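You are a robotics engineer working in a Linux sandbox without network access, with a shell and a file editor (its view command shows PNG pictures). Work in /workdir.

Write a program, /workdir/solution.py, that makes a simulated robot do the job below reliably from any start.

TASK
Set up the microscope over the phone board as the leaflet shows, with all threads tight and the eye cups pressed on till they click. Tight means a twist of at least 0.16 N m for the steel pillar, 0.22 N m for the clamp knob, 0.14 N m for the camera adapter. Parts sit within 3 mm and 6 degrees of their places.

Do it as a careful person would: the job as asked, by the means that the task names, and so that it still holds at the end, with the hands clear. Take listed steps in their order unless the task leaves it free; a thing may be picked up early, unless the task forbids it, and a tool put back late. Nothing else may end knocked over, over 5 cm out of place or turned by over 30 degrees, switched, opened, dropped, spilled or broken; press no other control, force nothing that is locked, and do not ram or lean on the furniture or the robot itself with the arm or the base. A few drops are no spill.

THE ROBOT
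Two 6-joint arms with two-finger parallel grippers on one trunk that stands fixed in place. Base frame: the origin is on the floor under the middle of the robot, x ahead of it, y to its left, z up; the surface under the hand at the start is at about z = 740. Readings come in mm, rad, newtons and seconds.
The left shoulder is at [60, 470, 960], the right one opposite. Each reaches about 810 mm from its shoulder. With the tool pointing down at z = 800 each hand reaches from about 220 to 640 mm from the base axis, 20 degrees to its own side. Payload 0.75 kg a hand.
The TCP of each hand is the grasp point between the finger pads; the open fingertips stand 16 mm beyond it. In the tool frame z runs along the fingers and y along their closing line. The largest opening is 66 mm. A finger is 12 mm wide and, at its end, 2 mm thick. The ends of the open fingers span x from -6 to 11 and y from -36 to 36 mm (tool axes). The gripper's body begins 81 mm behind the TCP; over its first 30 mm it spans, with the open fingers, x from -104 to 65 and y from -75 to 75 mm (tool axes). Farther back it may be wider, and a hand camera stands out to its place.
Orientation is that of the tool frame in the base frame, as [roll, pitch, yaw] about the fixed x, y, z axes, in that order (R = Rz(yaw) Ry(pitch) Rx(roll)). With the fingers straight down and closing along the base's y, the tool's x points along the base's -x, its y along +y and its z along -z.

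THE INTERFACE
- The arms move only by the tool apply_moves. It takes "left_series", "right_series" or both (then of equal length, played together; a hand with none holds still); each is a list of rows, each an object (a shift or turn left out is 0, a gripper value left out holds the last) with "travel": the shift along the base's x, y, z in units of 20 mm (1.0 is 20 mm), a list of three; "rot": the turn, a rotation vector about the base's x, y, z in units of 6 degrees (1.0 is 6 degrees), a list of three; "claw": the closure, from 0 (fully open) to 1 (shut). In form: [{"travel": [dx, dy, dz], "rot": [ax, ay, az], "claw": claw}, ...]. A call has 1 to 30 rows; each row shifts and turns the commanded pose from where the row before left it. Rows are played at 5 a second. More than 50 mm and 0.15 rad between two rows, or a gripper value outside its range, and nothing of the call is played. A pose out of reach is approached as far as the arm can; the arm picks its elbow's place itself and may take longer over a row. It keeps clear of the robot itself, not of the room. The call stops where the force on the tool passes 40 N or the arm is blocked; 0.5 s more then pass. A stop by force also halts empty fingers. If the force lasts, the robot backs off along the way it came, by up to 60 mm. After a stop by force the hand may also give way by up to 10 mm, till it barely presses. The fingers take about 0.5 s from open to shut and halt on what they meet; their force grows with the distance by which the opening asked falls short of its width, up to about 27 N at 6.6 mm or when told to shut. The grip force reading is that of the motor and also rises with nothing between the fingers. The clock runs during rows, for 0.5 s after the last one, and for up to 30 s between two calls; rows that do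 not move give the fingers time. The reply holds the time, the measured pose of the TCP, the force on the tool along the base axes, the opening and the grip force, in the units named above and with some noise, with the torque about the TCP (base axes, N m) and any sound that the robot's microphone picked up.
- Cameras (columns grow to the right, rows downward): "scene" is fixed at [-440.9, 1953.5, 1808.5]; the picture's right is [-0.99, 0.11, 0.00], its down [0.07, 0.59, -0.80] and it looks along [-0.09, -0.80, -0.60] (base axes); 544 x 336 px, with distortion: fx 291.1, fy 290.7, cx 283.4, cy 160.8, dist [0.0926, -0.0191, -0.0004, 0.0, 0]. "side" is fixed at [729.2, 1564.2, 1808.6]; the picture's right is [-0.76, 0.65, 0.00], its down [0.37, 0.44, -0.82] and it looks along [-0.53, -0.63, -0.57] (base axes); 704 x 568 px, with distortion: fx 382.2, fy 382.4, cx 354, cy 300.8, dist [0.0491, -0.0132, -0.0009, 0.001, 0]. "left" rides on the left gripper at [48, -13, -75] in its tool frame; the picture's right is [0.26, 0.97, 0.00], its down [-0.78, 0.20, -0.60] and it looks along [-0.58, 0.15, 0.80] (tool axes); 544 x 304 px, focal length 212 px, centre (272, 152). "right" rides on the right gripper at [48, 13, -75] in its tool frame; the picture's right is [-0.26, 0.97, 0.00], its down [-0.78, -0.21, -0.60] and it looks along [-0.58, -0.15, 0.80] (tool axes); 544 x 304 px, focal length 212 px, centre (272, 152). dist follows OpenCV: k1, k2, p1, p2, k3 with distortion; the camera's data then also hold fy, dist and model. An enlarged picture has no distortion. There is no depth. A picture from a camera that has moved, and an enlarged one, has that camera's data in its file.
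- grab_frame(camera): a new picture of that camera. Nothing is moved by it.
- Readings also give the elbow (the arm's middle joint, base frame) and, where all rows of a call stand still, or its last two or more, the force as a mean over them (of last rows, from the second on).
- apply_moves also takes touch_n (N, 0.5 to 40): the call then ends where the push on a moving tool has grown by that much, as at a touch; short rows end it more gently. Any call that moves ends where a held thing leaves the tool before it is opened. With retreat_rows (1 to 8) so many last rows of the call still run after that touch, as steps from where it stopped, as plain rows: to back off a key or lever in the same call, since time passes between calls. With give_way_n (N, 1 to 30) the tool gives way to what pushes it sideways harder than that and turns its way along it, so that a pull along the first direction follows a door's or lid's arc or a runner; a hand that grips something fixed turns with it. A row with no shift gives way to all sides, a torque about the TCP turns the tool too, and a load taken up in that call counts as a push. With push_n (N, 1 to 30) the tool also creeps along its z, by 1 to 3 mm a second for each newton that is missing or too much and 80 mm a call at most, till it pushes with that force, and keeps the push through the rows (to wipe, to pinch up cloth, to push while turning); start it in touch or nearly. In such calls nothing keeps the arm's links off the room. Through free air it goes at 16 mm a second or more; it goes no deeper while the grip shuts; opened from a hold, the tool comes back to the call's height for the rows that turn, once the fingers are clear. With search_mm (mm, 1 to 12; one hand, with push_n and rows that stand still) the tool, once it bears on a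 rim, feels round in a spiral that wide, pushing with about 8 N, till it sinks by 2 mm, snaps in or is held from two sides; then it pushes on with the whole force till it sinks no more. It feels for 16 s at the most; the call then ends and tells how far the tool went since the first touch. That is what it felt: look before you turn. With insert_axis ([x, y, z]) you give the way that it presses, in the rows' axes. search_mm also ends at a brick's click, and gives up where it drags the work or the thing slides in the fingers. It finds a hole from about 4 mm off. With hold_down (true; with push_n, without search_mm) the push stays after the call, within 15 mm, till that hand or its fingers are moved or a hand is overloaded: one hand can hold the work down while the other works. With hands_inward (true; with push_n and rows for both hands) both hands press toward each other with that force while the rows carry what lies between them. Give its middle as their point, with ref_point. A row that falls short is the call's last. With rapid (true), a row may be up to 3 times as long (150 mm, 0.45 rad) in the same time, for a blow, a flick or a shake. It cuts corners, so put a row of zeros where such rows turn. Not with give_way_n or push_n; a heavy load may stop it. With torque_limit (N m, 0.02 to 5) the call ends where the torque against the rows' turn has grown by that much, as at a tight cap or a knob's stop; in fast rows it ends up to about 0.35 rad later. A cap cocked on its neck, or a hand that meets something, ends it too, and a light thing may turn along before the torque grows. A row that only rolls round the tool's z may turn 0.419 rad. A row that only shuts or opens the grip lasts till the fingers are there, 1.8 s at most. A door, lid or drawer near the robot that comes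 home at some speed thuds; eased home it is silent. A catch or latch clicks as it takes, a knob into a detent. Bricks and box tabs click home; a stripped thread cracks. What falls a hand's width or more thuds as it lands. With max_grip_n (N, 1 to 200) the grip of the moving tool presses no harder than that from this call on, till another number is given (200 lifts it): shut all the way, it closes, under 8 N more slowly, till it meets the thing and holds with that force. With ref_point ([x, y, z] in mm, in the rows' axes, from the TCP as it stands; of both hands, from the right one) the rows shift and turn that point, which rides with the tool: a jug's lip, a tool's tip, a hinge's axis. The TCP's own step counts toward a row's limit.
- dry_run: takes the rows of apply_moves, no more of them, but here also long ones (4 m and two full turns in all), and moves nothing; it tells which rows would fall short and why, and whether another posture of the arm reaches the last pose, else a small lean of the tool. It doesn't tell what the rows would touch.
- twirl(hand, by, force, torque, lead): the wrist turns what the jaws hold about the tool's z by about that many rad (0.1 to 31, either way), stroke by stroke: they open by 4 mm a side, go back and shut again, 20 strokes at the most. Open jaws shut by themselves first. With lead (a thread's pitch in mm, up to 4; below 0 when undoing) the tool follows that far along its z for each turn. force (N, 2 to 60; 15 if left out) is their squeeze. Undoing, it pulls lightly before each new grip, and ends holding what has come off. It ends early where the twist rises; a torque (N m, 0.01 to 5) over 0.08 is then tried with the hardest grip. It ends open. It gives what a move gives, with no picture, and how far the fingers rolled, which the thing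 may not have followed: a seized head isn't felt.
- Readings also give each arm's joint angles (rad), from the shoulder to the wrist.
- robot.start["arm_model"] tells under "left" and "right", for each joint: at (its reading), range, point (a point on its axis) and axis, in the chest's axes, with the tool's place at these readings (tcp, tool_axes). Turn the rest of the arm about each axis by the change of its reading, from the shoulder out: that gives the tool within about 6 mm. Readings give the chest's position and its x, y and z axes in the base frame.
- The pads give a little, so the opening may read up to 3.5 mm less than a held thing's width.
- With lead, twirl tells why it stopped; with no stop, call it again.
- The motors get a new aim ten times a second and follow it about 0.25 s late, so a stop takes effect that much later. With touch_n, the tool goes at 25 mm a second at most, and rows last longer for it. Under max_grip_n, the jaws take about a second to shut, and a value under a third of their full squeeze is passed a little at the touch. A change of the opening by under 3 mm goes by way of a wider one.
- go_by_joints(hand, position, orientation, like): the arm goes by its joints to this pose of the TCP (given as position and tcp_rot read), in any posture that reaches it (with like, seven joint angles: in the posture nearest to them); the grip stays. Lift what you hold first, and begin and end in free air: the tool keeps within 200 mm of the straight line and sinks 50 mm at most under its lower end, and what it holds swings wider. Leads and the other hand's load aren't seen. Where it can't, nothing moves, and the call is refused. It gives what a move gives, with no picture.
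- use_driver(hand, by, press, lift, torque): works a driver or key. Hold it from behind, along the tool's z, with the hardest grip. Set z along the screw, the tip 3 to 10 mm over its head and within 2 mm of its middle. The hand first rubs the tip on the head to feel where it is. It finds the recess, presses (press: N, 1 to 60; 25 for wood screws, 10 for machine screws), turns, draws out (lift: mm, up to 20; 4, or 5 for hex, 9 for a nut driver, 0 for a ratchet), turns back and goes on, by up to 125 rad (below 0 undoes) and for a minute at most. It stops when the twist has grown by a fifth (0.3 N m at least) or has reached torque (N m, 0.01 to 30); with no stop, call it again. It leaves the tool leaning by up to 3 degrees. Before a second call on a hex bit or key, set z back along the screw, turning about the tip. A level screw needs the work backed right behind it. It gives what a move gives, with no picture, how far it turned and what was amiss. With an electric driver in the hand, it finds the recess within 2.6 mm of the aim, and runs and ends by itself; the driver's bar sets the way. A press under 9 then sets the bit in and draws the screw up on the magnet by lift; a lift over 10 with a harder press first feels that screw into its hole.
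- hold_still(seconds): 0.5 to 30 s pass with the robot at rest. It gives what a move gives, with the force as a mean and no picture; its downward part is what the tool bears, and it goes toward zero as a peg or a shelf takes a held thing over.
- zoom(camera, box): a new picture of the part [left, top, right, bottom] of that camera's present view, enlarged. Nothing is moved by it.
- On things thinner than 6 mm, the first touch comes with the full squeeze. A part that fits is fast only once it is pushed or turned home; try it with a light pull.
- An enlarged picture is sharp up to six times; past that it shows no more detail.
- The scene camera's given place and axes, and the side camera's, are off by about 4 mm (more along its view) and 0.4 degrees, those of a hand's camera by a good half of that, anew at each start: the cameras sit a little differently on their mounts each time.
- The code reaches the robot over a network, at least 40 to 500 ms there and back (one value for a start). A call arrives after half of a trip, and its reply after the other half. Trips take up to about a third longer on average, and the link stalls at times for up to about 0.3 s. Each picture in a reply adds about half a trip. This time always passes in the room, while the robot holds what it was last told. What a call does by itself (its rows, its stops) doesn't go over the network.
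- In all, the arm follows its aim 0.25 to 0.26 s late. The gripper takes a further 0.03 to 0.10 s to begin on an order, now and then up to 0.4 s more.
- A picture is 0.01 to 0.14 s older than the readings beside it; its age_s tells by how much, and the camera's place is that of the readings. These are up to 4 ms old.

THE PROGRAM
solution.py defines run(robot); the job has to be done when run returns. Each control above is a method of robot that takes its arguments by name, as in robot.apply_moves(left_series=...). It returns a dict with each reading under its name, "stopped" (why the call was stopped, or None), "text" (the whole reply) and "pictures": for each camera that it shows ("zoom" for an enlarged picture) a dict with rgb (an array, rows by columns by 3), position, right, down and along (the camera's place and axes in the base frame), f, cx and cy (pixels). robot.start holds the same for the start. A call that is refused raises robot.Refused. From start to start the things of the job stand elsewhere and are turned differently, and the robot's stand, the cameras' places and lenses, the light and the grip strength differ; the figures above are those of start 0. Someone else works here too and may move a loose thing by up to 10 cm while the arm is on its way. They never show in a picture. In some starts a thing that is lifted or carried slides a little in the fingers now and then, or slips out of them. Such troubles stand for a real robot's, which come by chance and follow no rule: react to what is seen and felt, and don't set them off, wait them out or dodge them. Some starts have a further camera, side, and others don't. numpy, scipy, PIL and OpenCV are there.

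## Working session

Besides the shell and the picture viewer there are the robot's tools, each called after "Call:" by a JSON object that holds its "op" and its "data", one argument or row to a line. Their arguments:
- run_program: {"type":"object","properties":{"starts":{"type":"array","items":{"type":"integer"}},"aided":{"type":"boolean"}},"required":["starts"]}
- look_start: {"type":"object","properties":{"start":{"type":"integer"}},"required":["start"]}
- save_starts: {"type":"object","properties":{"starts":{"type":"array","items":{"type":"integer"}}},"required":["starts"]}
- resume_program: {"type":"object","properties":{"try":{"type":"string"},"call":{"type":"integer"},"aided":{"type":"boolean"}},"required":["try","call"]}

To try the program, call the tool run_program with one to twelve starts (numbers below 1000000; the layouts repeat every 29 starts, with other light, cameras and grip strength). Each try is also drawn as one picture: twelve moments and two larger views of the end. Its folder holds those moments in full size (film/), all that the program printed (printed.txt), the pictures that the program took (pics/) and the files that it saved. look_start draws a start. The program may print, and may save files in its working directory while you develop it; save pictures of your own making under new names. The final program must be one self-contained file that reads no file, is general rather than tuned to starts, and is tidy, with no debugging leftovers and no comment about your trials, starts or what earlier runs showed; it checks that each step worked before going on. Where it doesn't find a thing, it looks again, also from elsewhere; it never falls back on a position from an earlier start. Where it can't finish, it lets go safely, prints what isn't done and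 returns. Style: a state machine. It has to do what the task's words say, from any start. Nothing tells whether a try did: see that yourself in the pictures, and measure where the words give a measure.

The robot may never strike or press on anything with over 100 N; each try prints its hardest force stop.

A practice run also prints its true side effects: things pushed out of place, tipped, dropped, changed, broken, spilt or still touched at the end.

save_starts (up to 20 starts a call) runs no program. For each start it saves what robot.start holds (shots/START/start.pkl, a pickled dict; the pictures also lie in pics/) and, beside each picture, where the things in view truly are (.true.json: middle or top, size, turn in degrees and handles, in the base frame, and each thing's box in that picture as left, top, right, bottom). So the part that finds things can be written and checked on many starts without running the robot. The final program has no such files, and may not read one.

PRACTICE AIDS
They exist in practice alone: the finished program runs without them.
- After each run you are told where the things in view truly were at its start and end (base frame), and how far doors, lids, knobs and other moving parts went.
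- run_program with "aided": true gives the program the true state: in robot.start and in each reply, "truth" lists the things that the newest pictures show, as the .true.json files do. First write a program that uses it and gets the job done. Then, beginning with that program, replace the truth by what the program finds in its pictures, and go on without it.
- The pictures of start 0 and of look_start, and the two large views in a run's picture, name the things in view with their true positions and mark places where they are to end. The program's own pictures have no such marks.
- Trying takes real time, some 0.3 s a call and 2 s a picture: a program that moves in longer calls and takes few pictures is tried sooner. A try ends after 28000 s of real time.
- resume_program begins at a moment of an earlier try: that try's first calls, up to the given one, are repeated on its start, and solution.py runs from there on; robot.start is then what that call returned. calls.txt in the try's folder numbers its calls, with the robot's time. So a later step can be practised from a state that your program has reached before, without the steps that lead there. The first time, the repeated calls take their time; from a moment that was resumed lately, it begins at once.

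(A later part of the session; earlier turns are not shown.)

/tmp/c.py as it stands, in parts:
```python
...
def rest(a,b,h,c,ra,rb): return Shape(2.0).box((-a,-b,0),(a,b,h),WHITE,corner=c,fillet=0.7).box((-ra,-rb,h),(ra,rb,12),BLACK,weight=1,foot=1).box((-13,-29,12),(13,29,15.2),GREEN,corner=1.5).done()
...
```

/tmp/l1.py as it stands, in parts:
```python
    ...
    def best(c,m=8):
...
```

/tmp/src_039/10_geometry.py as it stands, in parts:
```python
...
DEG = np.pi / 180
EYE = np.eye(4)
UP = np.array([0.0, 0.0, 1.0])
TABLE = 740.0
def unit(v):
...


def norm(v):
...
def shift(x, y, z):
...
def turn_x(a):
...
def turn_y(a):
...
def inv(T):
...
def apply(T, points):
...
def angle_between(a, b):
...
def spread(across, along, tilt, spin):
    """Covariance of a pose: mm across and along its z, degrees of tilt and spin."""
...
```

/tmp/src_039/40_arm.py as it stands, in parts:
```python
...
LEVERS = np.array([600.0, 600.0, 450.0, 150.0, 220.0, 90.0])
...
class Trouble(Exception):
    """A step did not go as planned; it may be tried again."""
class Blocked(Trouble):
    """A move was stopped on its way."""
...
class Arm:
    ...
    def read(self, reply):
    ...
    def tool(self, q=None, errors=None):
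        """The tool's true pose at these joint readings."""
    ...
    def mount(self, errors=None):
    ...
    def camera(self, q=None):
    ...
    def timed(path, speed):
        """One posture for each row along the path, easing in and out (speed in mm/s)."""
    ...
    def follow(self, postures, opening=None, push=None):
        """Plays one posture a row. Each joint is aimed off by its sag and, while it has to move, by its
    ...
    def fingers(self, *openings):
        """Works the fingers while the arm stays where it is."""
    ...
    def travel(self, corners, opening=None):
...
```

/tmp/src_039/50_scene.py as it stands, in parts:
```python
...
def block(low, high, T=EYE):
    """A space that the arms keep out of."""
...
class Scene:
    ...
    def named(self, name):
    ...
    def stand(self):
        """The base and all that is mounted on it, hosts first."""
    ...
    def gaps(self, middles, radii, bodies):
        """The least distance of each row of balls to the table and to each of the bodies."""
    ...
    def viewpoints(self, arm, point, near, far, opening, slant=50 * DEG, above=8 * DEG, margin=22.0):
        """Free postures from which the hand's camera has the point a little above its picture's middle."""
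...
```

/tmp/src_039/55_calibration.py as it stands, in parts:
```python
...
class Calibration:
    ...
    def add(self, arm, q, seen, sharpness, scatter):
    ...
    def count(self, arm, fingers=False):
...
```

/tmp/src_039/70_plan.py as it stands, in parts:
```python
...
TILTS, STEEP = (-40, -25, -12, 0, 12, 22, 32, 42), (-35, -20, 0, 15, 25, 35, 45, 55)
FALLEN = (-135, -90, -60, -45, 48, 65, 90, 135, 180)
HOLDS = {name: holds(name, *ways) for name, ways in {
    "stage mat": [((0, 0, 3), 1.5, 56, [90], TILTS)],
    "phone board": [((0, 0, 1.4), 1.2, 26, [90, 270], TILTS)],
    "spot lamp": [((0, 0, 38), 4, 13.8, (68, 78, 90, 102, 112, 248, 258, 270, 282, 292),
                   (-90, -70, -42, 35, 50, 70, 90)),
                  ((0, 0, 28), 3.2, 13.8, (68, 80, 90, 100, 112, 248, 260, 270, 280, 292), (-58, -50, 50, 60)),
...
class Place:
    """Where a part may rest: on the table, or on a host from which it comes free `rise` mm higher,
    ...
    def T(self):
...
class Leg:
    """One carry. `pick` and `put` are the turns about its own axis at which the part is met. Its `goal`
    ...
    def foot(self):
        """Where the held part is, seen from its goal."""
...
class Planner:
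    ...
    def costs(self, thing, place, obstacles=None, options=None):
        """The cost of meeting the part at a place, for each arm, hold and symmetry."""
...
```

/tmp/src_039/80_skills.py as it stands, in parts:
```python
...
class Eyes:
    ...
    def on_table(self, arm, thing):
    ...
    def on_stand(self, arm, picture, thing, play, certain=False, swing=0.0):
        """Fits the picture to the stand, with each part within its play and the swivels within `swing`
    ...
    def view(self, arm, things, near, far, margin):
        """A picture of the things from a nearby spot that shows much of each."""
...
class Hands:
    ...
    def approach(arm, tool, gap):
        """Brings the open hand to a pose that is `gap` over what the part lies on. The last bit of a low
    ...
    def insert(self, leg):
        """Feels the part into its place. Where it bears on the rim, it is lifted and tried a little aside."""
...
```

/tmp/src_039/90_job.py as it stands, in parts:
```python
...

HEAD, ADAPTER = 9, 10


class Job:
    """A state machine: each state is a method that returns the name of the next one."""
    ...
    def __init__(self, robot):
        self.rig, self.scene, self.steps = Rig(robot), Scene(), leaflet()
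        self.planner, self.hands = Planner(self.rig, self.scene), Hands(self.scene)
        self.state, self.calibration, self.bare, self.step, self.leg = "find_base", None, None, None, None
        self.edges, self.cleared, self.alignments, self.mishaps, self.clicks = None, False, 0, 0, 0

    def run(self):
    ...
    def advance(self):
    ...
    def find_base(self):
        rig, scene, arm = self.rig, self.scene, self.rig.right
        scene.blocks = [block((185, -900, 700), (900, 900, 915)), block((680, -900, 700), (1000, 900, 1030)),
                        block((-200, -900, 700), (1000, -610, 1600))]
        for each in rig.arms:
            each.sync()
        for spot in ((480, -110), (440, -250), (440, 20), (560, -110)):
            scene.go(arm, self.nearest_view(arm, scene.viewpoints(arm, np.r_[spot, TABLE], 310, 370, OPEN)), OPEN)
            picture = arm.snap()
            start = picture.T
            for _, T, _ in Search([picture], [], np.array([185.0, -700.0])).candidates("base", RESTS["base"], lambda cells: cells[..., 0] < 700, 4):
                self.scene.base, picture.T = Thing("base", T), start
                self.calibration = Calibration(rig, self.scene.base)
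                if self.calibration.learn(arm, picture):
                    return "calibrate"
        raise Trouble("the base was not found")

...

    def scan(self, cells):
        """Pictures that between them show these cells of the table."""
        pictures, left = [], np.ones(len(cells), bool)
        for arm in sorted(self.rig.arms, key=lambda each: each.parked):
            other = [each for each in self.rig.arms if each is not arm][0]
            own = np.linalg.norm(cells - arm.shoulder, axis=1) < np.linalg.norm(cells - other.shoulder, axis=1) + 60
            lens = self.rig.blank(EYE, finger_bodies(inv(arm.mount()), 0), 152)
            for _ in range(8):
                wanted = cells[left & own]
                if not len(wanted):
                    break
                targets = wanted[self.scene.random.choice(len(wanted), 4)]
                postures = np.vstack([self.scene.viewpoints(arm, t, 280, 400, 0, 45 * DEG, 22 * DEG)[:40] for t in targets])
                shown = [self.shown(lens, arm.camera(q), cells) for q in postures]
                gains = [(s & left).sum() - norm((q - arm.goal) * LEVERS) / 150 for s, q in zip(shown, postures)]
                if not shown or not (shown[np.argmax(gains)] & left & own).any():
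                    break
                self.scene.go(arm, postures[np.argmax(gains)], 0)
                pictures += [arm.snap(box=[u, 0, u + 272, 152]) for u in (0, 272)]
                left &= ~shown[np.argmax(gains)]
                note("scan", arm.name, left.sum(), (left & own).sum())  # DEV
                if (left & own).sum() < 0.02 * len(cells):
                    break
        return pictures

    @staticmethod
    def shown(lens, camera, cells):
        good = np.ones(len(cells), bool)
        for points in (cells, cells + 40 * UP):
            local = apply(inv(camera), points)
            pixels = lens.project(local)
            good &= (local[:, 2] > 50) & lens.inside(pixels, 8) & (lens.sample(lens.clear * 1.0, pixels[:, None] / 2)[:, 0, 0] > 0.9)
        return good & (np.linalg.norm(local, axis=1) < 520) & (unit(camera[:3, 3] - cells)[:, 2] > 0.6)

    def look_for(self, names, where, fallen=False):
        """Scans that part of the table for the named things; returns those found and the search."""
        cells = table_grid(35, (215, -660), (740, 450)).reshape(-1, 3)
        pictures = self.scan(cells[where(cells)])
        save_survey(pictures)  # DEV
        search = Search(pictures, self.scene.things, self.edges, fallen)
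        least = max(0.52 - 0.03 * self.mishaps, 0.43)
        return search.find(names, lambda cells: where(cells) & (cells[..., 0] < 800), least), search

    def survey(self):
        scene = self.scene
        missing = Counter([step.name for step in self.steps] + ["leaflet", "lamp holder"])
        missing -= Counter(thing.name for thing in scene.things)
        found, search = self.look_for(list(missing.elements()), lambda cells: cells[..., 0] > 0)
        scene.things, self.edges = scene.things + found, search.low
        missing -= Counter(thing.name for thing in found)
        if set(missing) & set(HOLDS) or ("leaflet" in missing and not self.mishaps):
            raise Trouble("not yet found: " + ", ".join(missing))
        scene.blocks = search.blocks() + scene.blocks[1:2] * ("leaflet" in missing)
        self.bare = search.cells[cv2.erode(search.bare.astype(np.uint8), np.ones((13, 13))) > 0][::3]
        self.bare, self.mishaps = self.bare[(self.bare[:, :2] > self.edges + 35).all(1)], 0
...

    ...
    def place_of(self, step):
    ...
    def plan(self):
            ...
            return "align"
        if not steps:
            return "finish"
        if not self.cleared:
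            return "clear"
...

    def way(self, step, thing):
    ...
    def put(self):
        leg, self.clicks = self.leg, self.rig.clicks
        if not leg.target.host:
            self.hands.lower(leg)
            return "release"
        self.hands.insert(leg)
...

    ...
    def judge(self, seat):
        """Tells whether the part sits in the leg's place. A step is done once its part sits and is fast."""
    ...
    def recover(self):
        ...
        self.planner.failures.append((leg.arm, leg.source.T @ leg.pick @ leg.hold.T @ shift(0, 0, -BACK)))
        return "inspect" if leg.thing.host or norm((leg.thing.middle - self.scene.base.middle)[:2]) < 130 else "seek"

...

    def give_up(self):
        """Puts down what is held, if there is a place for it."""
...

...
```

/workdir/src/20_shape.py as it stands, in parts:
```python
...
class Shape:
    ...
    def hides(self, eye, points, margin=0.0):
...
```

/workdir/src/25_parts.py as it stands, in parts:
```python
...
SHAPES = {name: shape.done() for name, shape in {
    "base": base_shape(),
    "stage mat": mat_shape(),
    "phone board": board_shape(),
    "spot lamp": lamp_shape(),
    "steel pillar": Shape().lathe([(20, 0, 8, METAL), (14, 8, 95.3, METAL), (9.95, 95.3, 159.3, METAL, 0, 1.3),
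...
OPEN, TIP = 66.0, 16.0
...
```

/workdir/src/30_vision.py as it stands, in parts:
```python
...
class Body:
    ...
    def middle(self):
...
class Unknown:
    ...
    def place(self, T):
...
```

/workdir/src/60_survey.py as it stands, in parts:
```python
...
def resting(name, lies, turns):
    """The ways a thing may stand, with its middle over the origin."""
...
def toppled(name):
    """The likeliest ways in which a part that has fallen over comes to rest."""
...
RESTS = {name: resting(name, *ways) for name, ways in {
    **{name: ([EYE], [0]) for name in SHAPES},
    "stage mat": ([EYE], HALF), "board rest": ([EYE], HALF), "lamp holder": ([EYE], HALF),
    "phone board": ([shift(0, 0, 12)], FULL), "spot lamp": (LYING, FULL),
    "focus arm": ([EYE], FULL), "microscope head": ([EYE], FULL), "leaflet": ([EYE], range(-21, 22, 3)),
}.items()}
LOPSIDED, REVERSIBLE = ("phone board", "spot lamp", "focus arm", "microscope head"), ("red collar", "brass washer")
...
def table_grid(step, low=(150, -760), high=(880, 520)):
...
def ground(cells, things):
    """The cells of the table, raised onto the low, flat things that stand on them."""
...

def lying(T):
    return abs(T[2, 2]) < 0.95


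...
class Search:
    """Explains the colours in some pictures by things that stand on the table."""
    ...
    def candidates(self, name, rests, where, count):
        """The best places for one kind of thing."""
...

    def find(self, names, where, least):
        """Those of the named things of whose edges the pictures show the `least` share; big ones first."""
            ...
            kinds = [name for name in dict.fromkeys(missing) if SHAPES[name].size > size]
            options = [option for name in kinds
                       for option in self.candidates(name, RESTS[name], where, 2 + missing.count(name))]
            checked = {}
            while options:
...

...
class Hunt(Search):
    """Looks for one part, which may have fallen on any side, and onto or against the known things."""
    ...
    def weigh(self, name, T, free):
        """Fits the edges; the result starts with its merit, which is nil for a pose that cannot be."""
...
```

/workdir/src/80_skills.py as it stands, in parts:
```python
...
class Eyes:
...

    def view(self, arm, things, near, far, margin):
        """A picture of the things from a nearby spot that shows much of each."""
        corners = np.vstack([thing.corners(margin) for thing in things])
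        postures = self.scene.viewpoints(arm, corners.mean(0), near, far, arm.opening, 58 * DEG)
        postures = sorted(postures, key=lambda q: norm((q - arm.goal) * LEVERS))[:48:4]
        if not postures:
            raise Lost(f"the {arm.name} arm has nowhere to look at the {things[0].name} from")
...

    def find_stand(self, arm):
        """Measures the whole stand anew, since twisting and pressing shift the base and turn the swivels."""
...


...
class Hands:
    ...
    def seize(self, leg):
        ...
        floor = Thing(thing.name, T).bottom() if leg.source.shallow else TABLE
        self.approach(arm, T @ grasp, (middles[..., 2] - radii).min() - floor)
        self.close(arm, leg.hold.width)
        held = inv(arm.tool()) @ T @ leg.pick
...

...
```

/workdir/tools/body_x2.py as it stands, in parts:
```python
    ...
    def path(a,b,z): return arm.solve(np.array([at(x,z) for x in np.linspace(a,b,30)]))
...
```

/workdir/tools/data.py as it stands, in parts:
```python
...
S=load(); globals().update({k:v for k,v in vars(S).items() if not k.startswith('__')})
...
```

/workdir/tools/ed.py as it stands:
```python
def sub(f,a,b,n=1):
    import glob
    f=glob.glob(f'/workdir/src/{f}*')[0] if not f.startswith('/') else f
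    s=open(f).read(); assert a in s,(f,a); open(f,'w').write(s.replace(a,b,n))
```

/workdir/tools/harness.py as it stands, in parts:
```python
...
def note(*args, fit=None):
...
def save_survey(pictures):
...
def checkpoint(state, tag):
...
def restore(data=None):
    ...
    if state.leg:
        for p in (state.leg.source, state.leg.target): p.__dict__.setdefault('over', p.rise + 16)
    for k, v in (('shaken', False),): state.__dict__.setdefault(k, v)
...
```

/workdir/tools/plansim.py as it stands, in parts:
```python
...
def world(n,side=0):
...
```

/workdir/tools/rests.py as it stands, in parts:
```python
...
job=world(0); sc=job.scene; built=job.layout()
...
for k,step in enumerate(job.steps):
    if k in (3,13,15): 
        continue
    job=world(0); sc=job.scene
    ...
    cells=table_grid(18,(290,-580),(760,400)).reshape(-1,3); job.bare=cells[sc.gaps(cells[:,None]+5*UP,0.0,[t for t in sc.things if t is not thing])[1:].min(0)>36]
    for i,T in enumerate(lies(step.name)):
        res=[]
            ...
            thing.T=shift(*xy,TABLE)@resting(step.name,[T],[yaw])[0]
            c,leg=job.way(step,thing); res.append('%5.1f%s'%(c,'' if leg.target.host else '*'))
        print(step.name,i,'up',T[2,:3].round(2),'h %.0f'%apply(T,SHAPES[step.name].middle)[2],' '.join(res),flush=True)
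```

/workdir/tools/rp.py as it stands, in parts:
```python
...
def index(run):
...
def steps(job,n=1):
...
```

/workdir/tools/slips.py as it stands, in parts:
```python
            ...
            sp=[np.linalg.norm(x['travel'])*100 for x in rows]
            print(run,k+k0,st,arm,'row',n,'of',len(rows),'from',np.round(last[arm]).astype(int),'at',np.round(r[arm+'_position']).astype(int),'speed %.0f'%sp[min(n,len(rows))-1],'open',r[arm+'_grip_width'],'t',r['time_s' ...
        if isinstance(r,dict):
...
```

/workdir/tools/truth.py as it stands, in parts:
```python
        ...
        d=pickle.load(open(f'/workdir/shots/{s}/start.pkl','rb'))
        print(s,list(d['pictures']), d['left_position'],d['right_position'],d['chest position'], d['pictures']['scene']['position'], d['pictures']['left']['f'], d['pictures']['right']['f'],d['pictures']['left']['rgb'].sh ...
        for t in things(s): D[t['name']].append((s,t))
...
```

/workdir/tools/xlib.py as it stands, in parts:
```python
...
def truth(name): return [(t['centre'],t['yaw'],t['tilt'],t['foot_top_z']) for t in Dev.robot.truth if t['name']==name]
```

```bash
cd /workdir; cat > /tmp/e.py <<'E'
from ed import sub
sub('60','''[:self.VIEWS] if evidence[k] > 0.1 * evidence.max()]''','''[:self.VIEWS]
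                    if evidence[k] >= min(0.1 * evidence.max(), evidence.max())]''')
sub('60','''            fits += [self.weigh(name, best.T @ flip, free) for flip in flips[:(name not in REVERSIBLE) + 2 * (name in LOPSIDED)]]
''','''            fits += [self.weigh(name, best.T @ flip, free) for flip in flips]
''')
sub('60','''for turn in (turn_x, turn_y, turn_z)]
        found = []
''','''for turn in (turn_x, turn_y, turn_z)]
        flips, found = flips[:3 if name in LOPSIDED else name not in REVERSIBLE], []
''')
# ---- planner
sub('70','''        pad = (3.6 + 3 * np.sign(tilt) * (bite < 3), 0, TIP - bite)
''','''        slant = (tilt + 90) % 180 - 90
        pad = (3.6 + 3 * np.sign(slant) * (bite < 3), 0, TIP - bite)
''')
sub('70','''(tilt / (25 if bite < 3 else 70)) ** 2 + 0.6 * (tilt < 0) + dislike, dislike < 2''','''(slant / 25 if bite < 3 else tilt / 70) ** 2 + 0.6 * (tilt < 0) + dislike, dislike < 2''')
sub('70','''FALLEN = (-135, -90, -60, -45, 48, 65, 90, 135, 180)
''','''FALLEN, INVERTED, TURNING = (-135, -90, -60, -45, 48, 65, 90, 135, 180), (-158, 158, 180), (-138, -132, 132, 138)
''')
sub('70','''    "stage mat": [((0, 0, 3), 1.5, 56, [90], TILTS)],
    "phone board": [((0, 0, 1.4), 1.2, 26, [90, 270], TILTS)],
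''','''    "stage mat": [((0, 0, 3), 1.5, 56, [90], TILTS), ((0, 0, 5), 1.5, 56, [90], INVERTED, 2.0)]
    + [((0, y, 5), 1.5, 56, [90], TURNING, 2.0) for y in (30, -30)],
    "phone board": [((0, 0, 1.4), 1.2, 26, [90, 270], TILTS), ((0, 0, 2.2), 1.2, 26, [90, 270], INVERTED, 2.0)]
    + [((0, y, 2.2), 1.2, 26, [90, 270], TURNING, 2.0) for y in (19, -19)],
''')
sub('70','''def symmetries(name):''','''def tipped(name):
    """Poses on one edge from which an overturned part, once let go, sinks onto its foot; each with its cost."""
    low, high = SHAPES[name].low, SHAPES[name].high
    if name == "focus arm":
        ways = [(turn_y(a * DEG), shift(high[0] if a > 0 else low[0], 0, 0), a) for a in (-45, -25, 25, 45)]
    else:
        ways = [(turn_x(a * DEG), shift(0, low[1] if a > 0 else high[1], 0), a) for a in (-72, -62, 62, 72)]
    return [(edge @ turn @ inv(edge), abs(a) / 20) for turn, edge, a in ways]


def symmetries(name):''')
sub('70','''    but for a thin `tip`. A thread takes it at the height `catch`."""
''','''    but for a thin `tip`. A thread takes it at the height `catch`. From a place where it cannot
    stand, the part sinks to the place `then`."""
''')
sub('70','''        self.catch, self.pitch, self.twist, self.click = catch, pitch, twist, click
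''','''        self.catch, self.pitch, self.twist, self.click = catch, pitch, twist, click
        self.then, self.cost = self, 2.0 * bool(host)
''')
sub('70','''            rests = np.vstack([rests, resting(thing.name, filter(lying, toppled(thing.name)), range(0, 360, 45))])
''','''            rests = np.vstack([rests, resting(thing.name, filter(lying, toppled(thing.name)), range(0, 360, 45))])
        elif thing.T[2, :3] @ rest[2, :3] < 0.8:
            lie = max(toppled(thing.name), key=lambda T: T[2, :3] @ thing.T[2, :3])
            rests = np.vstack([rests, resting(thing.name, [lie], range(0, 360, 45))])
''')
sub('70','''        if thing.name == "spot lamp":
            base = self.scene.base
''','''        if thing.name in ("stage mat", "phone board", "focus arm") and thing.T[2, 2] < 0.5:
            upright = [place for place in places if place.T[2, 2] > 0.99][:72]
            for flat, (change, cost) in itertools.product(upright, tipped(thing.name)):
                places.append(Place(flat.T @ change))
                places[-1].then, places[-1].cost = flat, cost
        if thing.name == "spot lamp":
            base = self.scene.base
''')
sub('70','''self.costs(thing, place) + 2.0 * bool(place.host) for place in places[1:]]''','''self.costs(thing, place) + place.cost for place in places[1:]]''')
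sub('70','''        hops = np.array([(row + least + own.ravel()).min(1) for row in least]) + self.STOP
''','''        hops = np.array([(least[places.index(place.then)] + least + own.ravel()).min(1) for place in places]) + self.STOP
''')
sub('70','''            costs = np.array([self.costs(leg.thing, place, options=[hold])[k, 0] for place in places])
''','''            costs = np.array([self.costs(leg.thing, place, options=[hold])[k, 0] + place.cost for place in places])
''')
E
tools/py /tmp/e.py; sed -i "s/for p in (state.leg.source, state.leg.target): p.__dict__.setdefault('over', p.rise + 16)/for p in (state.leg.source, state.leg.target): p.__dict__.setdefault('over', p.rise + 16); p.__dict__.setdefault('then', p)/" tools/harness.py
python3 - <<'E'
import re
s=open('/workdir/tools/rests.py').read()
s=s.replace("    if k in (3,13,15): \n","    if k not in eval(sys.argv[1]): \n").replace("c,leg=job.way(step,thing); res.append('%5.1f%s'%(c,'' if leg.target.host else '*'))","t0=time.time(); c,leg=job.way(step,thing); res.append('%5.1f%s(%.0fs)'%(c,'' if leg.target.host else '*' if leg.target.then is leg.target else 'T%.0f/%d'%(np.degrees(np.arccos(leg.target.T[2,2])),leg.hold.tilt),time.time()-t0))")
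open('/workdir/tools/rests.py','w').write(s)
E
(OMP_NUM_THREADS=1 python3 tools/rests.py 0,1,2 > /tmp/r0.txt 2>&1 & OMP_NUM_THREADS=1 python3 tools/rests.py 6,9 > /tmp/r1.txt 2>&1; wait); cat /tmp/r0.txt /tmp/r1.txt
```

```text
stage mat 0 up [-0.  0. -1.] h 5  20.8T62/138(1s)  21.3T62/138(1s)  22.2T72/-138(1s)  31.5*(4s)
phone board 0 up [ 0.    0.02 -1.  ] h 2  23.7T72/138(2s)  25.6T72/138(2s)  26.5T72/-132(2s)  35.6*(7s)
spot lamp 0 up [0.04 1.   0.06] h 8  13.9(2s)  16.0(2s)  13.8(2s)  15.3(2s)
spot lamp 1 up [ 0.04 -1.    0.06] h 8   4.3(0s)   6.6(0s)   4.9(0s)   5.1(0s)
spot lamp 2 up [0.51 0.86 0.08] h 11  14.9(2s)  25.8*(2s)  21.1(2s)  15.2(2s)
spot lamp 3 up [ 0.51 -0.86  0.08] h 11   4.6(0s)   9.8(2s)  11.6(2s)   5.3(0s)
spot lamp 4 up [0.99 0.   0.1 ] h 13   3.8(0s)  12.4*(4s)   inf(0s)   3.8(0s)
spot lamp 5 up [0.84 0.54 0.08] h 13  14.2(3s)  19.0(4s)  14.5(3s)  13.6(3s)
spot lamp 6 up [ 0.84 -0.54  0.08] h 13   4.9(0s)  14.4*(3s)  15.6(2s)   6.0(0s)
focus arm 0 up [-0.09 -0.51  0.86] h 31   1.5(0s)   7.2*(1s)   6.6*(1s)   7.3*(1s)
focus arm 1 up [0. 1. 0.] h 35  13.2*(4s)  17.8T45/90(5s)  14.3*(4s)  17.6T45/90(4s)
focus arm 2 up [-0. -1.  0.] h 35  13.6*(4s)  13.4*(6s)  14.7*(4s)  17.4T45/90(5s)
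focus arm 3 up [-1.  0.  0.] h 71   inf(0s)   7.4*(6s)   3.3(0s)   1.4(0s)
focus arm 4 up [ 0.06  0.   -1.  ] h 18   inf(15s)   inf(18s)   inf(16s)   inf(15s)
microscope head 0 up [0.96 0.   0.26] h 29   6.3*(3s)   6.6*(3s)  11.1*(3s)   5.9*(3s)
microscope head 1 up [0.84 0.43 0.34] h 34   6.1*(3s)   9.1*(3s)   8.3*(2s)   6.1*(2s)
microscope head 2 up [ 0.76 -0.55  0.35] h 36   2.1(0s)   7.2(0s)   8.3*(2s)   5.7*(3s)
microscope head 3 up [-1.  0.  0.] h 42  11.8*(2s)   8.5*(3s)   3.1(0s)   3.1(0s)
microscope head 4 up [-0.58  0.81  0.  ] h 42   6.2*(2s)   6.6*(3s)   6.4*(2s)   6.6*(2s)
microscope head 5 up [-0.58 -0.81 -0.  ] h 42   9.8*(2s)   6.6*(3s)   1.2(0s)   9.8*(2s)
microscope head 6 up [0.51 0.8  0.33] h 38   5.6*(3s)   8.9*(3s)   6.5*(2s)   6.7*(2s)
microscope head 7 up [-0.2   0.   -0.98] h 59   inf(9s)   inf(9s)   inf(10s)   inf(9s)
```

```bash
cd /workdir; cat > /tmp/a.py <<'E'
import sys; sys.path.insert(0,'/workdir/tools')
from plansim import *
S.note=lambda *a,**k: None
job=world(0); sc=job.scene
name='focus arm'
thing=sc.named(name)[0]; sc.things=[thing]
H=HOLDS[name]; print([(i,h.tilt,h.point[0]) for i,h in enumerate(H) if not h.firm])
T=toppled(name)[-1]
best=np.inf
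for yaw in range(0,360,45):
    thing.T=shift(450,-200,TABLE)@resting(name,[T],[yaw])[0]
    best=np.minimum(best,job.planner.costs(thing,Place(thing.T)).min((0,2)))
print('pick',[(i,round(b,1)) for i,b in enumerate(best) if np.isfinite(b)])
for ch,c in tipped(name):
    best=np.inf
    for yaw in range(0,360,30):
        P=Place(shift(450,-200,TABLE)@resting(name,[EYE],[yaw])[0]@ch)
        best=np.minimum(best,job.planner.costs(thing,P).min((0,2)))
    print(ch[2,:3],[(i,round(b,1)) for i,b in enumerate(best) if np.isfinite(b) and not H[i].firm])
E
python3 /tmp/a.py | sed 's/np.float64//g'
```

```text
[(43, -135, (-14.0)), (44, -90, (-14.0)), (45, 180, (-14.0)), (46, 48, (-14.0)), (47, 90, (-14.0)), (48, 180, (-14.0)), (49, -25, (-37.0)), (50, 22, (-37.0)), (51, 42, (-37.0)), (52, 90, (-37.0)), (53, 22, (-37.0)), (54, 42, (-37.0)), (55, 90, (-37.0)), (56, -25, (-37.0))]
pick [(43, (0.3)), (45, (0.2)), (48, (0.2))]
[0.71 0.   0.71] [(44, (0.0)), (46, (0.0)), (47, (0.0)), (49, (0.0)), (50, (0.0)), (51, (0.0)), (52, (1.1)), (53, (0.0)), (54, (0.0)), (55, (1.3)), (56, (0.0))]
[0.42 0.   0.91] [(44, (0.5)), (46, (0.0)), (47, (0.1)), (49, (0.0)), (50, (0.0)), (51, (0.0)), (53, (0.0)), (54, (0.0)), (56, (0.0))]
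[-0.42  0.    0.91] [(49, (0.1)), (50, (0.1)), (51, (0.1)), (53, (0.1)), (54, (0.1)), (56, (0.1))]
[-0.71  0.    0.71] [(49, (0.0)), (50, (0.0)), (51, (0.1)), (53, (0.0)), (54, (0.0)), (56, (0.0))]
```

```bash
cd /workdir; cat > /tmp/e.py <<'E'
from ed import sub
sub('70','''                  ((-14, 0, 19), 4, 32, [0, 180], FALLEN, 2.0)]
''','''                  ((-14, 0, 19), 4, 32, [0, 180], FALLEN, 2.0), ((0, 0, 16), 5, 36, [0, 180], (-135, -125, 125, 135), 2.0)]
''')
sub('70','for a in (-45, -25, 25, 45)]','for a in (-58, -40, 25, 45)]')
sub('70','range(0, 360, 45), (-90, 65, 90), 2.0)','range(0, 360, 45), (-90, 65, 90, 130), 2.0)')
sub('70','''            lie = max(toppled(thing.name), key=lambda T: T[2, :3] @ thing.T[2, :3])
            rests = np.vstack([rests, resting(thing.name, [lie], range(0, 360, 45))])
''','''            lies = [max(toppled(thing.name), key=lambda T: T[2, :3] @ thing.T[2, :3])]
            lies += toppled(thing.name)[:1] * bool(thing.name == "microscope head" and thing.T[2, 2] < -0.5)
            rests = np.vstack([rests, resting(thing.name, lies, range(0, 360, 45))])
''')
E
tools/py /tmp/e.py; sed -i 's/    for i,T in enumerate(lies(step.name)):/    for i,T in list(enumerate(lies(step.name)))[int(sys.argv[2]) if len(sys.argv)>2 else 0:]:/' tools/rests.py; (OMP_NUM_THREADS=1 python3 tools/rests.py 6, -1 > /tmp/r0.txt 2>&1 & OMP_NUM_THREADS=1 python3 tools/rests.py 9, -1 > /tmp/r1.txt 2>&1; wait); cat /tmp/r0.txt /tmp/r1.txt
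```

```text
focus arm 4 up [ 0.06  0.   -1.  ] h 18  17.9T58/-135(3s)  29.3*(15s)  29.7*(4s)  18.2T58/125(5s)
microscope head 7 up [-0.2   0.   -0.98] h 59  19.5*(3s)  24.9*(3s)  23.9*(3s)  15.0*(3s)
```

```bash
cd /workdir; cat > /tmp/e.py <<'E'
from ed import sub
sub('80','''    def view(self, arm, things, near, far, margin):
        """A picture of the things from a nearby spot that shows much of each."""
        corners = np.vstack([thing.corners(margin) for thing in things])
        postures = self.scene.viewpoints(arm, corners.mean(0), near, far, arm.opening, 58 * DEG)
        postures = sorted(postures, key=lambda q: norm((q - arm.goal) * LEVERS))[:48:4]
''','''    def view(self, arm, things, near, far, margin, earlier=()):
        """A picture of the things from a nearby spot that shows much of each, and from another side than
        the earlier pictures."""
        def distance(q):
            alike = sum(max(40 - angle_between(arm.camera(q)[:3, 2], p.T[:3, 2]) / DEG, 0) for p in earlier)
            return norm((q - arm.goal) * LEVERS) + 50 * alike
        corners = np.vstack([thing.corners(margin) for thing in things])
        postures = self.scene.viewpoints(arm, corners.mean(0), near, far, arm.opening, 58 * DEG)
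        postures = sorted(postures, key=distance)[:48 // (1 + len(earlier)):4 // (1 + len(earlier))]
''')
sub('80','''    def find_stand(self, arm):''','''    def identify(self, arm, suspect, low):
        """Takes a close look from three sides at where a part seems to lie; returns it if it is there."""
        known, size, pictures = self.scene.things, suspect.shape.size, []
        self.scene.things = known + [suspect]
        with contextlib.suppress(Trouble):
            while len(pictures) < 3:
                pictures.append(self.view(arm, [suspect], 120 + size, 200 + 1.5 * size, 35, pictures))
        self.scene.things = known
        save_survey(pictures)  # DEV
        if len(pictures) > 1:
            found = Hunt(pictures, known, low).suspects(suspect.name, within(25 + size / 3, suspect.middle), 1, 10)
            note("IDENTIFIED", [(t.middle, t.T[2, :3], round(s, 2)) for t, s in found], truth(suspect.name))  # DEV
            return next((thing for thing, share in found if share > 0.55), None)

    def find_stand(self, arm):''')
sub('60','''def lying(T):''','''def within(reach, point):
    """A test for cells that lie near a point."""
    return lambda cells: np.linalg.norm(cells[..., :2] - point[:2], axis=-1) < reach


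def lying(T):''')
sub('60','''    def find(self, names, where, least):''','''    def find(self, names, least):''')
sub('60','''            options = [option for name in kinds
                       for option in self.candidates(name, RESTS[name], where, 2 + missing.count(name))]
''','''            options = [option for name in kinds
                       for option in self.candidates(name, RESTS[name], nearer_than(800), 2 + missing.count(name))]
''')
sub('60','''def lying(T):''','''def nearer_than(x):
    return lambda cells: cells[..., 0] < x


def lying(T):''')
sub('90','''            for _, T, _ in Search([picture], [], np.array([185.0, -700.0])).candidates("base", RESTS["base"], lambda cells: cells[..., 0] < 700, 4):
''','''            search = Search([picture], [], np.array([185.0, -700.0]))
            for _, T, _ in search.candidates("base", RESTS["base"], nearer_than(700), 4):
''')
sub('90','''    def scan(self, cells):
        """Pictures that between them show these cells of the table."""
        pictures, left = [], np.ones(len(cells), bool)
''','''    def scan(self, cells, screens=()):
        """Pictures that between them show these cells of the table, past the things that may screen them."""
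        pictures, left = [], np.ones(len(cells), bool)
''')
sub('90','''self.shown(lens, arm.camera(q), cells) for q''','''self.shown(lens, arm.camera(q), cells, screens) for q''')
sub('90','''    def shown(lens, camera, cells):
        good = np.ones(len(cells), bool)
''','''    def shown(lens, camera, cells, screens):
        good, lens.T = np.ones(len(cells), bool), EYE
''')
sub('90','''        return good & (np.linalg.norm(local, axis=1) < 520) & (unit(camera[:3, 3] - cells)[:, 2] > 0.6)

    def look_for(self, names, where, fallen=False):
        """Scans that part of the table for the named things; returns those found and the search."""
        cells = table_grid(35, (215, -660), (740, 450)).reshape(-1, 3)
        pictures = self.scan(cells[where(cells)])
        save_survey(pictures)  # DEV
        search = Search(pictures, self.scene.things, self.edges, fallen)
        least = max(0.52 - 0.03 * self.mishaps, 0.43)
        return search.find(names, lambda cells: where(cells) & (cells[..., 0] < 800), least), search
''','''        good &= (np.linalg.norm(local, axis=1) < 520) & (unit(camera[:3, 3] - cells)[:, 2] > 0.6)
        for thing in screens if good.any() else ():
            back = inv(thing.T)
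            good &= ~thing.shape.hides(apply(back, camera[:3, 3]), apply(back, cells + 8 * UP))
        return good
''')
sub('90','''        good, lens.T = np.ones(len(cells), bool), EYE
''','''        good = np.ones(len(cells), bool)
''')
sub('90','''        found, search = self.look_for(list(missing.elements()), lambda cells: cells[..., 0] > 0)
''','''        pictures = self.scan(WORKPLACE)
        save_survey(pictures)  # DEV
        search = Search(pictures, scene.things, self.edges)
        found = search.find(list(missing.elements()), max(0.52 - 0.03 * self.mishaps, 0.43))
''')
sub('90','''HEAD, ADAPTER = 9, 10
''','''BOARD, HEAD, ADAPTER = 1, 9, 10
WORKPLACE = table_grid(35, (215, -660), (740, 450)).reshape(-1, 3)
''')
sub('90','''        self.edges, self.cleared, self.alignments, self.mishaps, self.clicks = None, False, 0, 0, 0
''','''        self.edges, self.cleared, self.shaken = None, False, False
        self.alignments, self.mishaps, self.clicks = 0, 0, 0
''')
sub('90','''        if not steps:
            return "finish"
''','''        if self.shaken and self.step.done:
            return "review"
        if not steps:
            return "finish"
''')
sub('90','''        if not leg.target.host:
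            self.hands.eyes.on_table(leg.arm, leg.thing)
''','''        if leg.target.then is not leg.target:
            return "seek"
        if not leg.target.host:
            self.hands.eyes.on_table(leg.arm, leg.thing)
''')
s=open('/workdir/src/90_job.py').read()
a=s.index('        return "inspect" if leg.thing.host or norm('); b=s.index('    def give_up(')
s=s[:a]+'''        foot = (inv(leg.target.T) @ leg.thing.T)[:3, 3]
        arrived = leg.target.host and norm(foot[:2]) < 12 and foot[2] < leg.target.over + 8
        return "inspect" if leg.thing.host or arrived else "seek"

    def review(self):
        """Has the board inspected, since a falling part may have knocked it out of its place."""
        step = self.step = self.steps[BOARD]
        place, step.done, self.shaken = self.place_of(step), False, False
        self.leg = Leg(step.thing, self.rig.right, HOLDS[step.name][0], place, EYE, place, EYE)
        return "inspect"

    def inspect(self):
        """Takes a second look at a part that should be on the stand."""
        leg, eyes, last = self.leg, self.hands.eyes, self.leg.thing.T
        eyes.find_stand(leg.arm)
        if leg.thing is self.steps[HEAD].thing and self.steps[HEAD].done:
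            return "plan"
        if not leg.thing.host:
            self.scene.mount(leg.thing, leg.target.host, leg.target.seat)
        for play in (spread(1.5, 3, 2, 3), spread(4, 7, 6, 8)):
            with contextlib.suppress(Lost):
                picture = eyes.view(leg.arm, [leg.thing], 130, 230, 30)
                if self.judge(eyes.on_stand(leg.arm, picture, leg.thing, play)[1]) or self.step.rise > 4:
                    return "plan"
        self.scene.mount(leg.thing, None, None)
        leg.thing.T = last
        return "seek"

    def seek(self):
        """Finds a part that was moved or has fallen. The board may have been moved with its rest."""
        scene, thing, target = self.scene, self.leg.thing, self.leg.target
        blocks, things, top = scene.blocks, scene.things, thing.shape.high[2]
        rests = [t for t in scene.named("board rest") if norm(apply(t.T, 12 * UP) - thing.T[:3, 3]) < 4]
        scene.blocks = blocks + [block((-125, -125, 0), (125, 125, top if top > 85 else 45), shift(*thing.middle[:2], TABLE))]
        scene.things = [t for t in things if t is not thing and t not in rests]
        try:
            found = self.hunt(thing)
        finally:
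            scene.blocks, scene.things = blocks, things
        near = within(110, scene.base.middle)(np.array([thing.middle, found.middle])).any()
        thing.T, self.cleared, self.shaken = found.T, False, self.shaken or (near and self.steps[BOARD].done)
        if rests and abs(thing.T[2, 3] - TABLE - 12) < 3:
            rests[0].T = thing.T @ shift(0, 0, -12)
        if target.host and norm(thing.T[:3, 3] - target.T[:3, 3]) < 3:
            seat = inv(target.host.T) @ thing.T
            scene.mount(thing, target.host, target.seat)
            if not self.judge(seat):
                scene.mount(thing, None, None)
        return "plan"

    def hunt(self, thing):
        """Looks round the part's last place first and then all over the table, and closely wherever it may be."""
        scene, pictures, visited = self.scene, [], []
        tall = [t for t in scene.things if t.corners()[:, 2].max() > TABLE + 60]
        cells = ground(WORKPLACE[(WORKPLACE[:, :2] > self.edges).all(1)], scene.things)
        cells = cells[scene.gaps(cells[:, None] + 12 * UP, 0.0, scene.things).min(0) > 6]
        if within(200, scene.base.middle)(thing.middle):
            self.hands.eyes.find_stand(self.leg.arm)
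        for reach, least in ((140, 0.42), (260, 0.42), (1000, 0.25)):
            near = within(reach, thing.middle)(cells)
            pictures, cells = pictures + self.scan(cells[near], tall), cells[~near]
            save_survey(pictures)  # DEV
            suspects = Hunt(pictures, scene.things, self.edges).suspects(thing.name, within(reach + 30, thing.middle), 3, 4)
            note("SUSPECTS", [(t.middle, round(s, 2)) for t, s in suspects], truth(thing.name))  # DEV
            for suspect, share in suspects:
                if share > least and not any(within(20, middle)(suspect.middle) for middle in visited):
                    arm = min(self.rig.arms, key=lambda a: norm(a.shoulder - suspect.middle) + 150 * a.parked)
                    found = self.hands.eyes.identify(arm, suspect, self.edges)
                    if found:
                        return found
                    visited.append(suspect.middle)
        raise Trouble(f"the {thing.name} was not found again")

'''+s[b:]
open('/workdir/src/90_job.py','w').write(s)
# fingers may bear on the base when a part lies on it
sub('80','''        self.approach(arm, T @ grasp, (middles[..., 2] - radii).min() - floor)
''','''        gap = self.scene.gaps(middles, radii, [self.scene.base] * (not thing.host)).min()
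        self.approach(arm, T @ grasp, min((middles[..., 2] - radii).min() - floor, gap))
''')
E
tools/py /tmp/e.py; cat > tools/body_f.py <<'E'
STOP_AT = %STOP%
def main(robot):
    """drops each part once, at a random point of its carry"""
    job=restore() if 'STATE' in globals() else Job(robot)
    for a in job.rig.arms:
        if a.name+'_position' in robot.start and 'STATE' in globals(): a.read(robot.start)
    rng=np.random.default_rng(int(abs(robot.start['right_position'][0])*10)); dropped=set(); travel=Arm.travel
    def drop(arm,corners,opening=None):
        k=job.steps.index(job.step) if job.step else None
        if job.state=='hover' and arm.held and job.leg.target.seat is job.step.seat and k not in dropped and k in DROPS and not job.step.done:
            P=[]
            for a,b in zip([arm.goal]+corners,corners): P+=arm.timed((a,b),190)
            if len(P)>10:
                dropped.add(k); n=int(len(P)*rng.uniform(0.35,1.0))
                arm.follow(P[:n-2]); claw=arm.claw
                try: arm.follow(P[n-2:n+1],arm.held.hold.width+14)
                except Blocked: pass
                arm.fingers(0); note('DROPPED',job.step.name,(arm.tool()@arm.held.T)[:3,3]); raise Blocked('test drop')
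        travel(arm,corners,opening)
    Arm.travel=drop
    while job.state:
        checkpoint(job, job.state)
        note("STATE", job.state, job.step and job.step.name)
        if STOP_AT(job): break
        if job.state=='give_up' and not job.leg.arm.held:
            # skip a part that nothing else rides on
            k=job.steps.index(job.step); note('GAVE UP',job.step.name)
            if k in (1,2,3,7,11,14,15) :
                job.step.done=True; job.mishaps=0; job.planner.daring=0; job.shaken=False; job.state='plan'; continue
        job.advance()
DROPS=range(16)
E
tools/py tools/smoke.py 038_15 4
```

```text
{'find_base': 1, 'calibrate': 1, 'survey': 1, 'clear': 1, 'plan': 27, 'take': 24, 'hover': 24, 'put': 24, 'release': 24, 'check': 17, 'screw': 3, 'align': 2, 'press': 2, 'finish': 1}
```

```bash
cd /workdir && ls && wc -l src/*
```

```text
build.py
leaflet_a.png
leaflet_b.png
pics
runs
shots
solution.py
src
start0
tools
   117 src/10_geometry.py
   255 src/20_shape.py
   158 src/25_parts.py
   393 src/30_vision.py
   286 src/40_arm.py
   153 src/50_scene.py
    82 src/55_calibration.py
   285 src/60_survey.py
   282 src/70_plan.py
   532 src/80_skills.py
   455 src/90_job.py
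  2998 total
```

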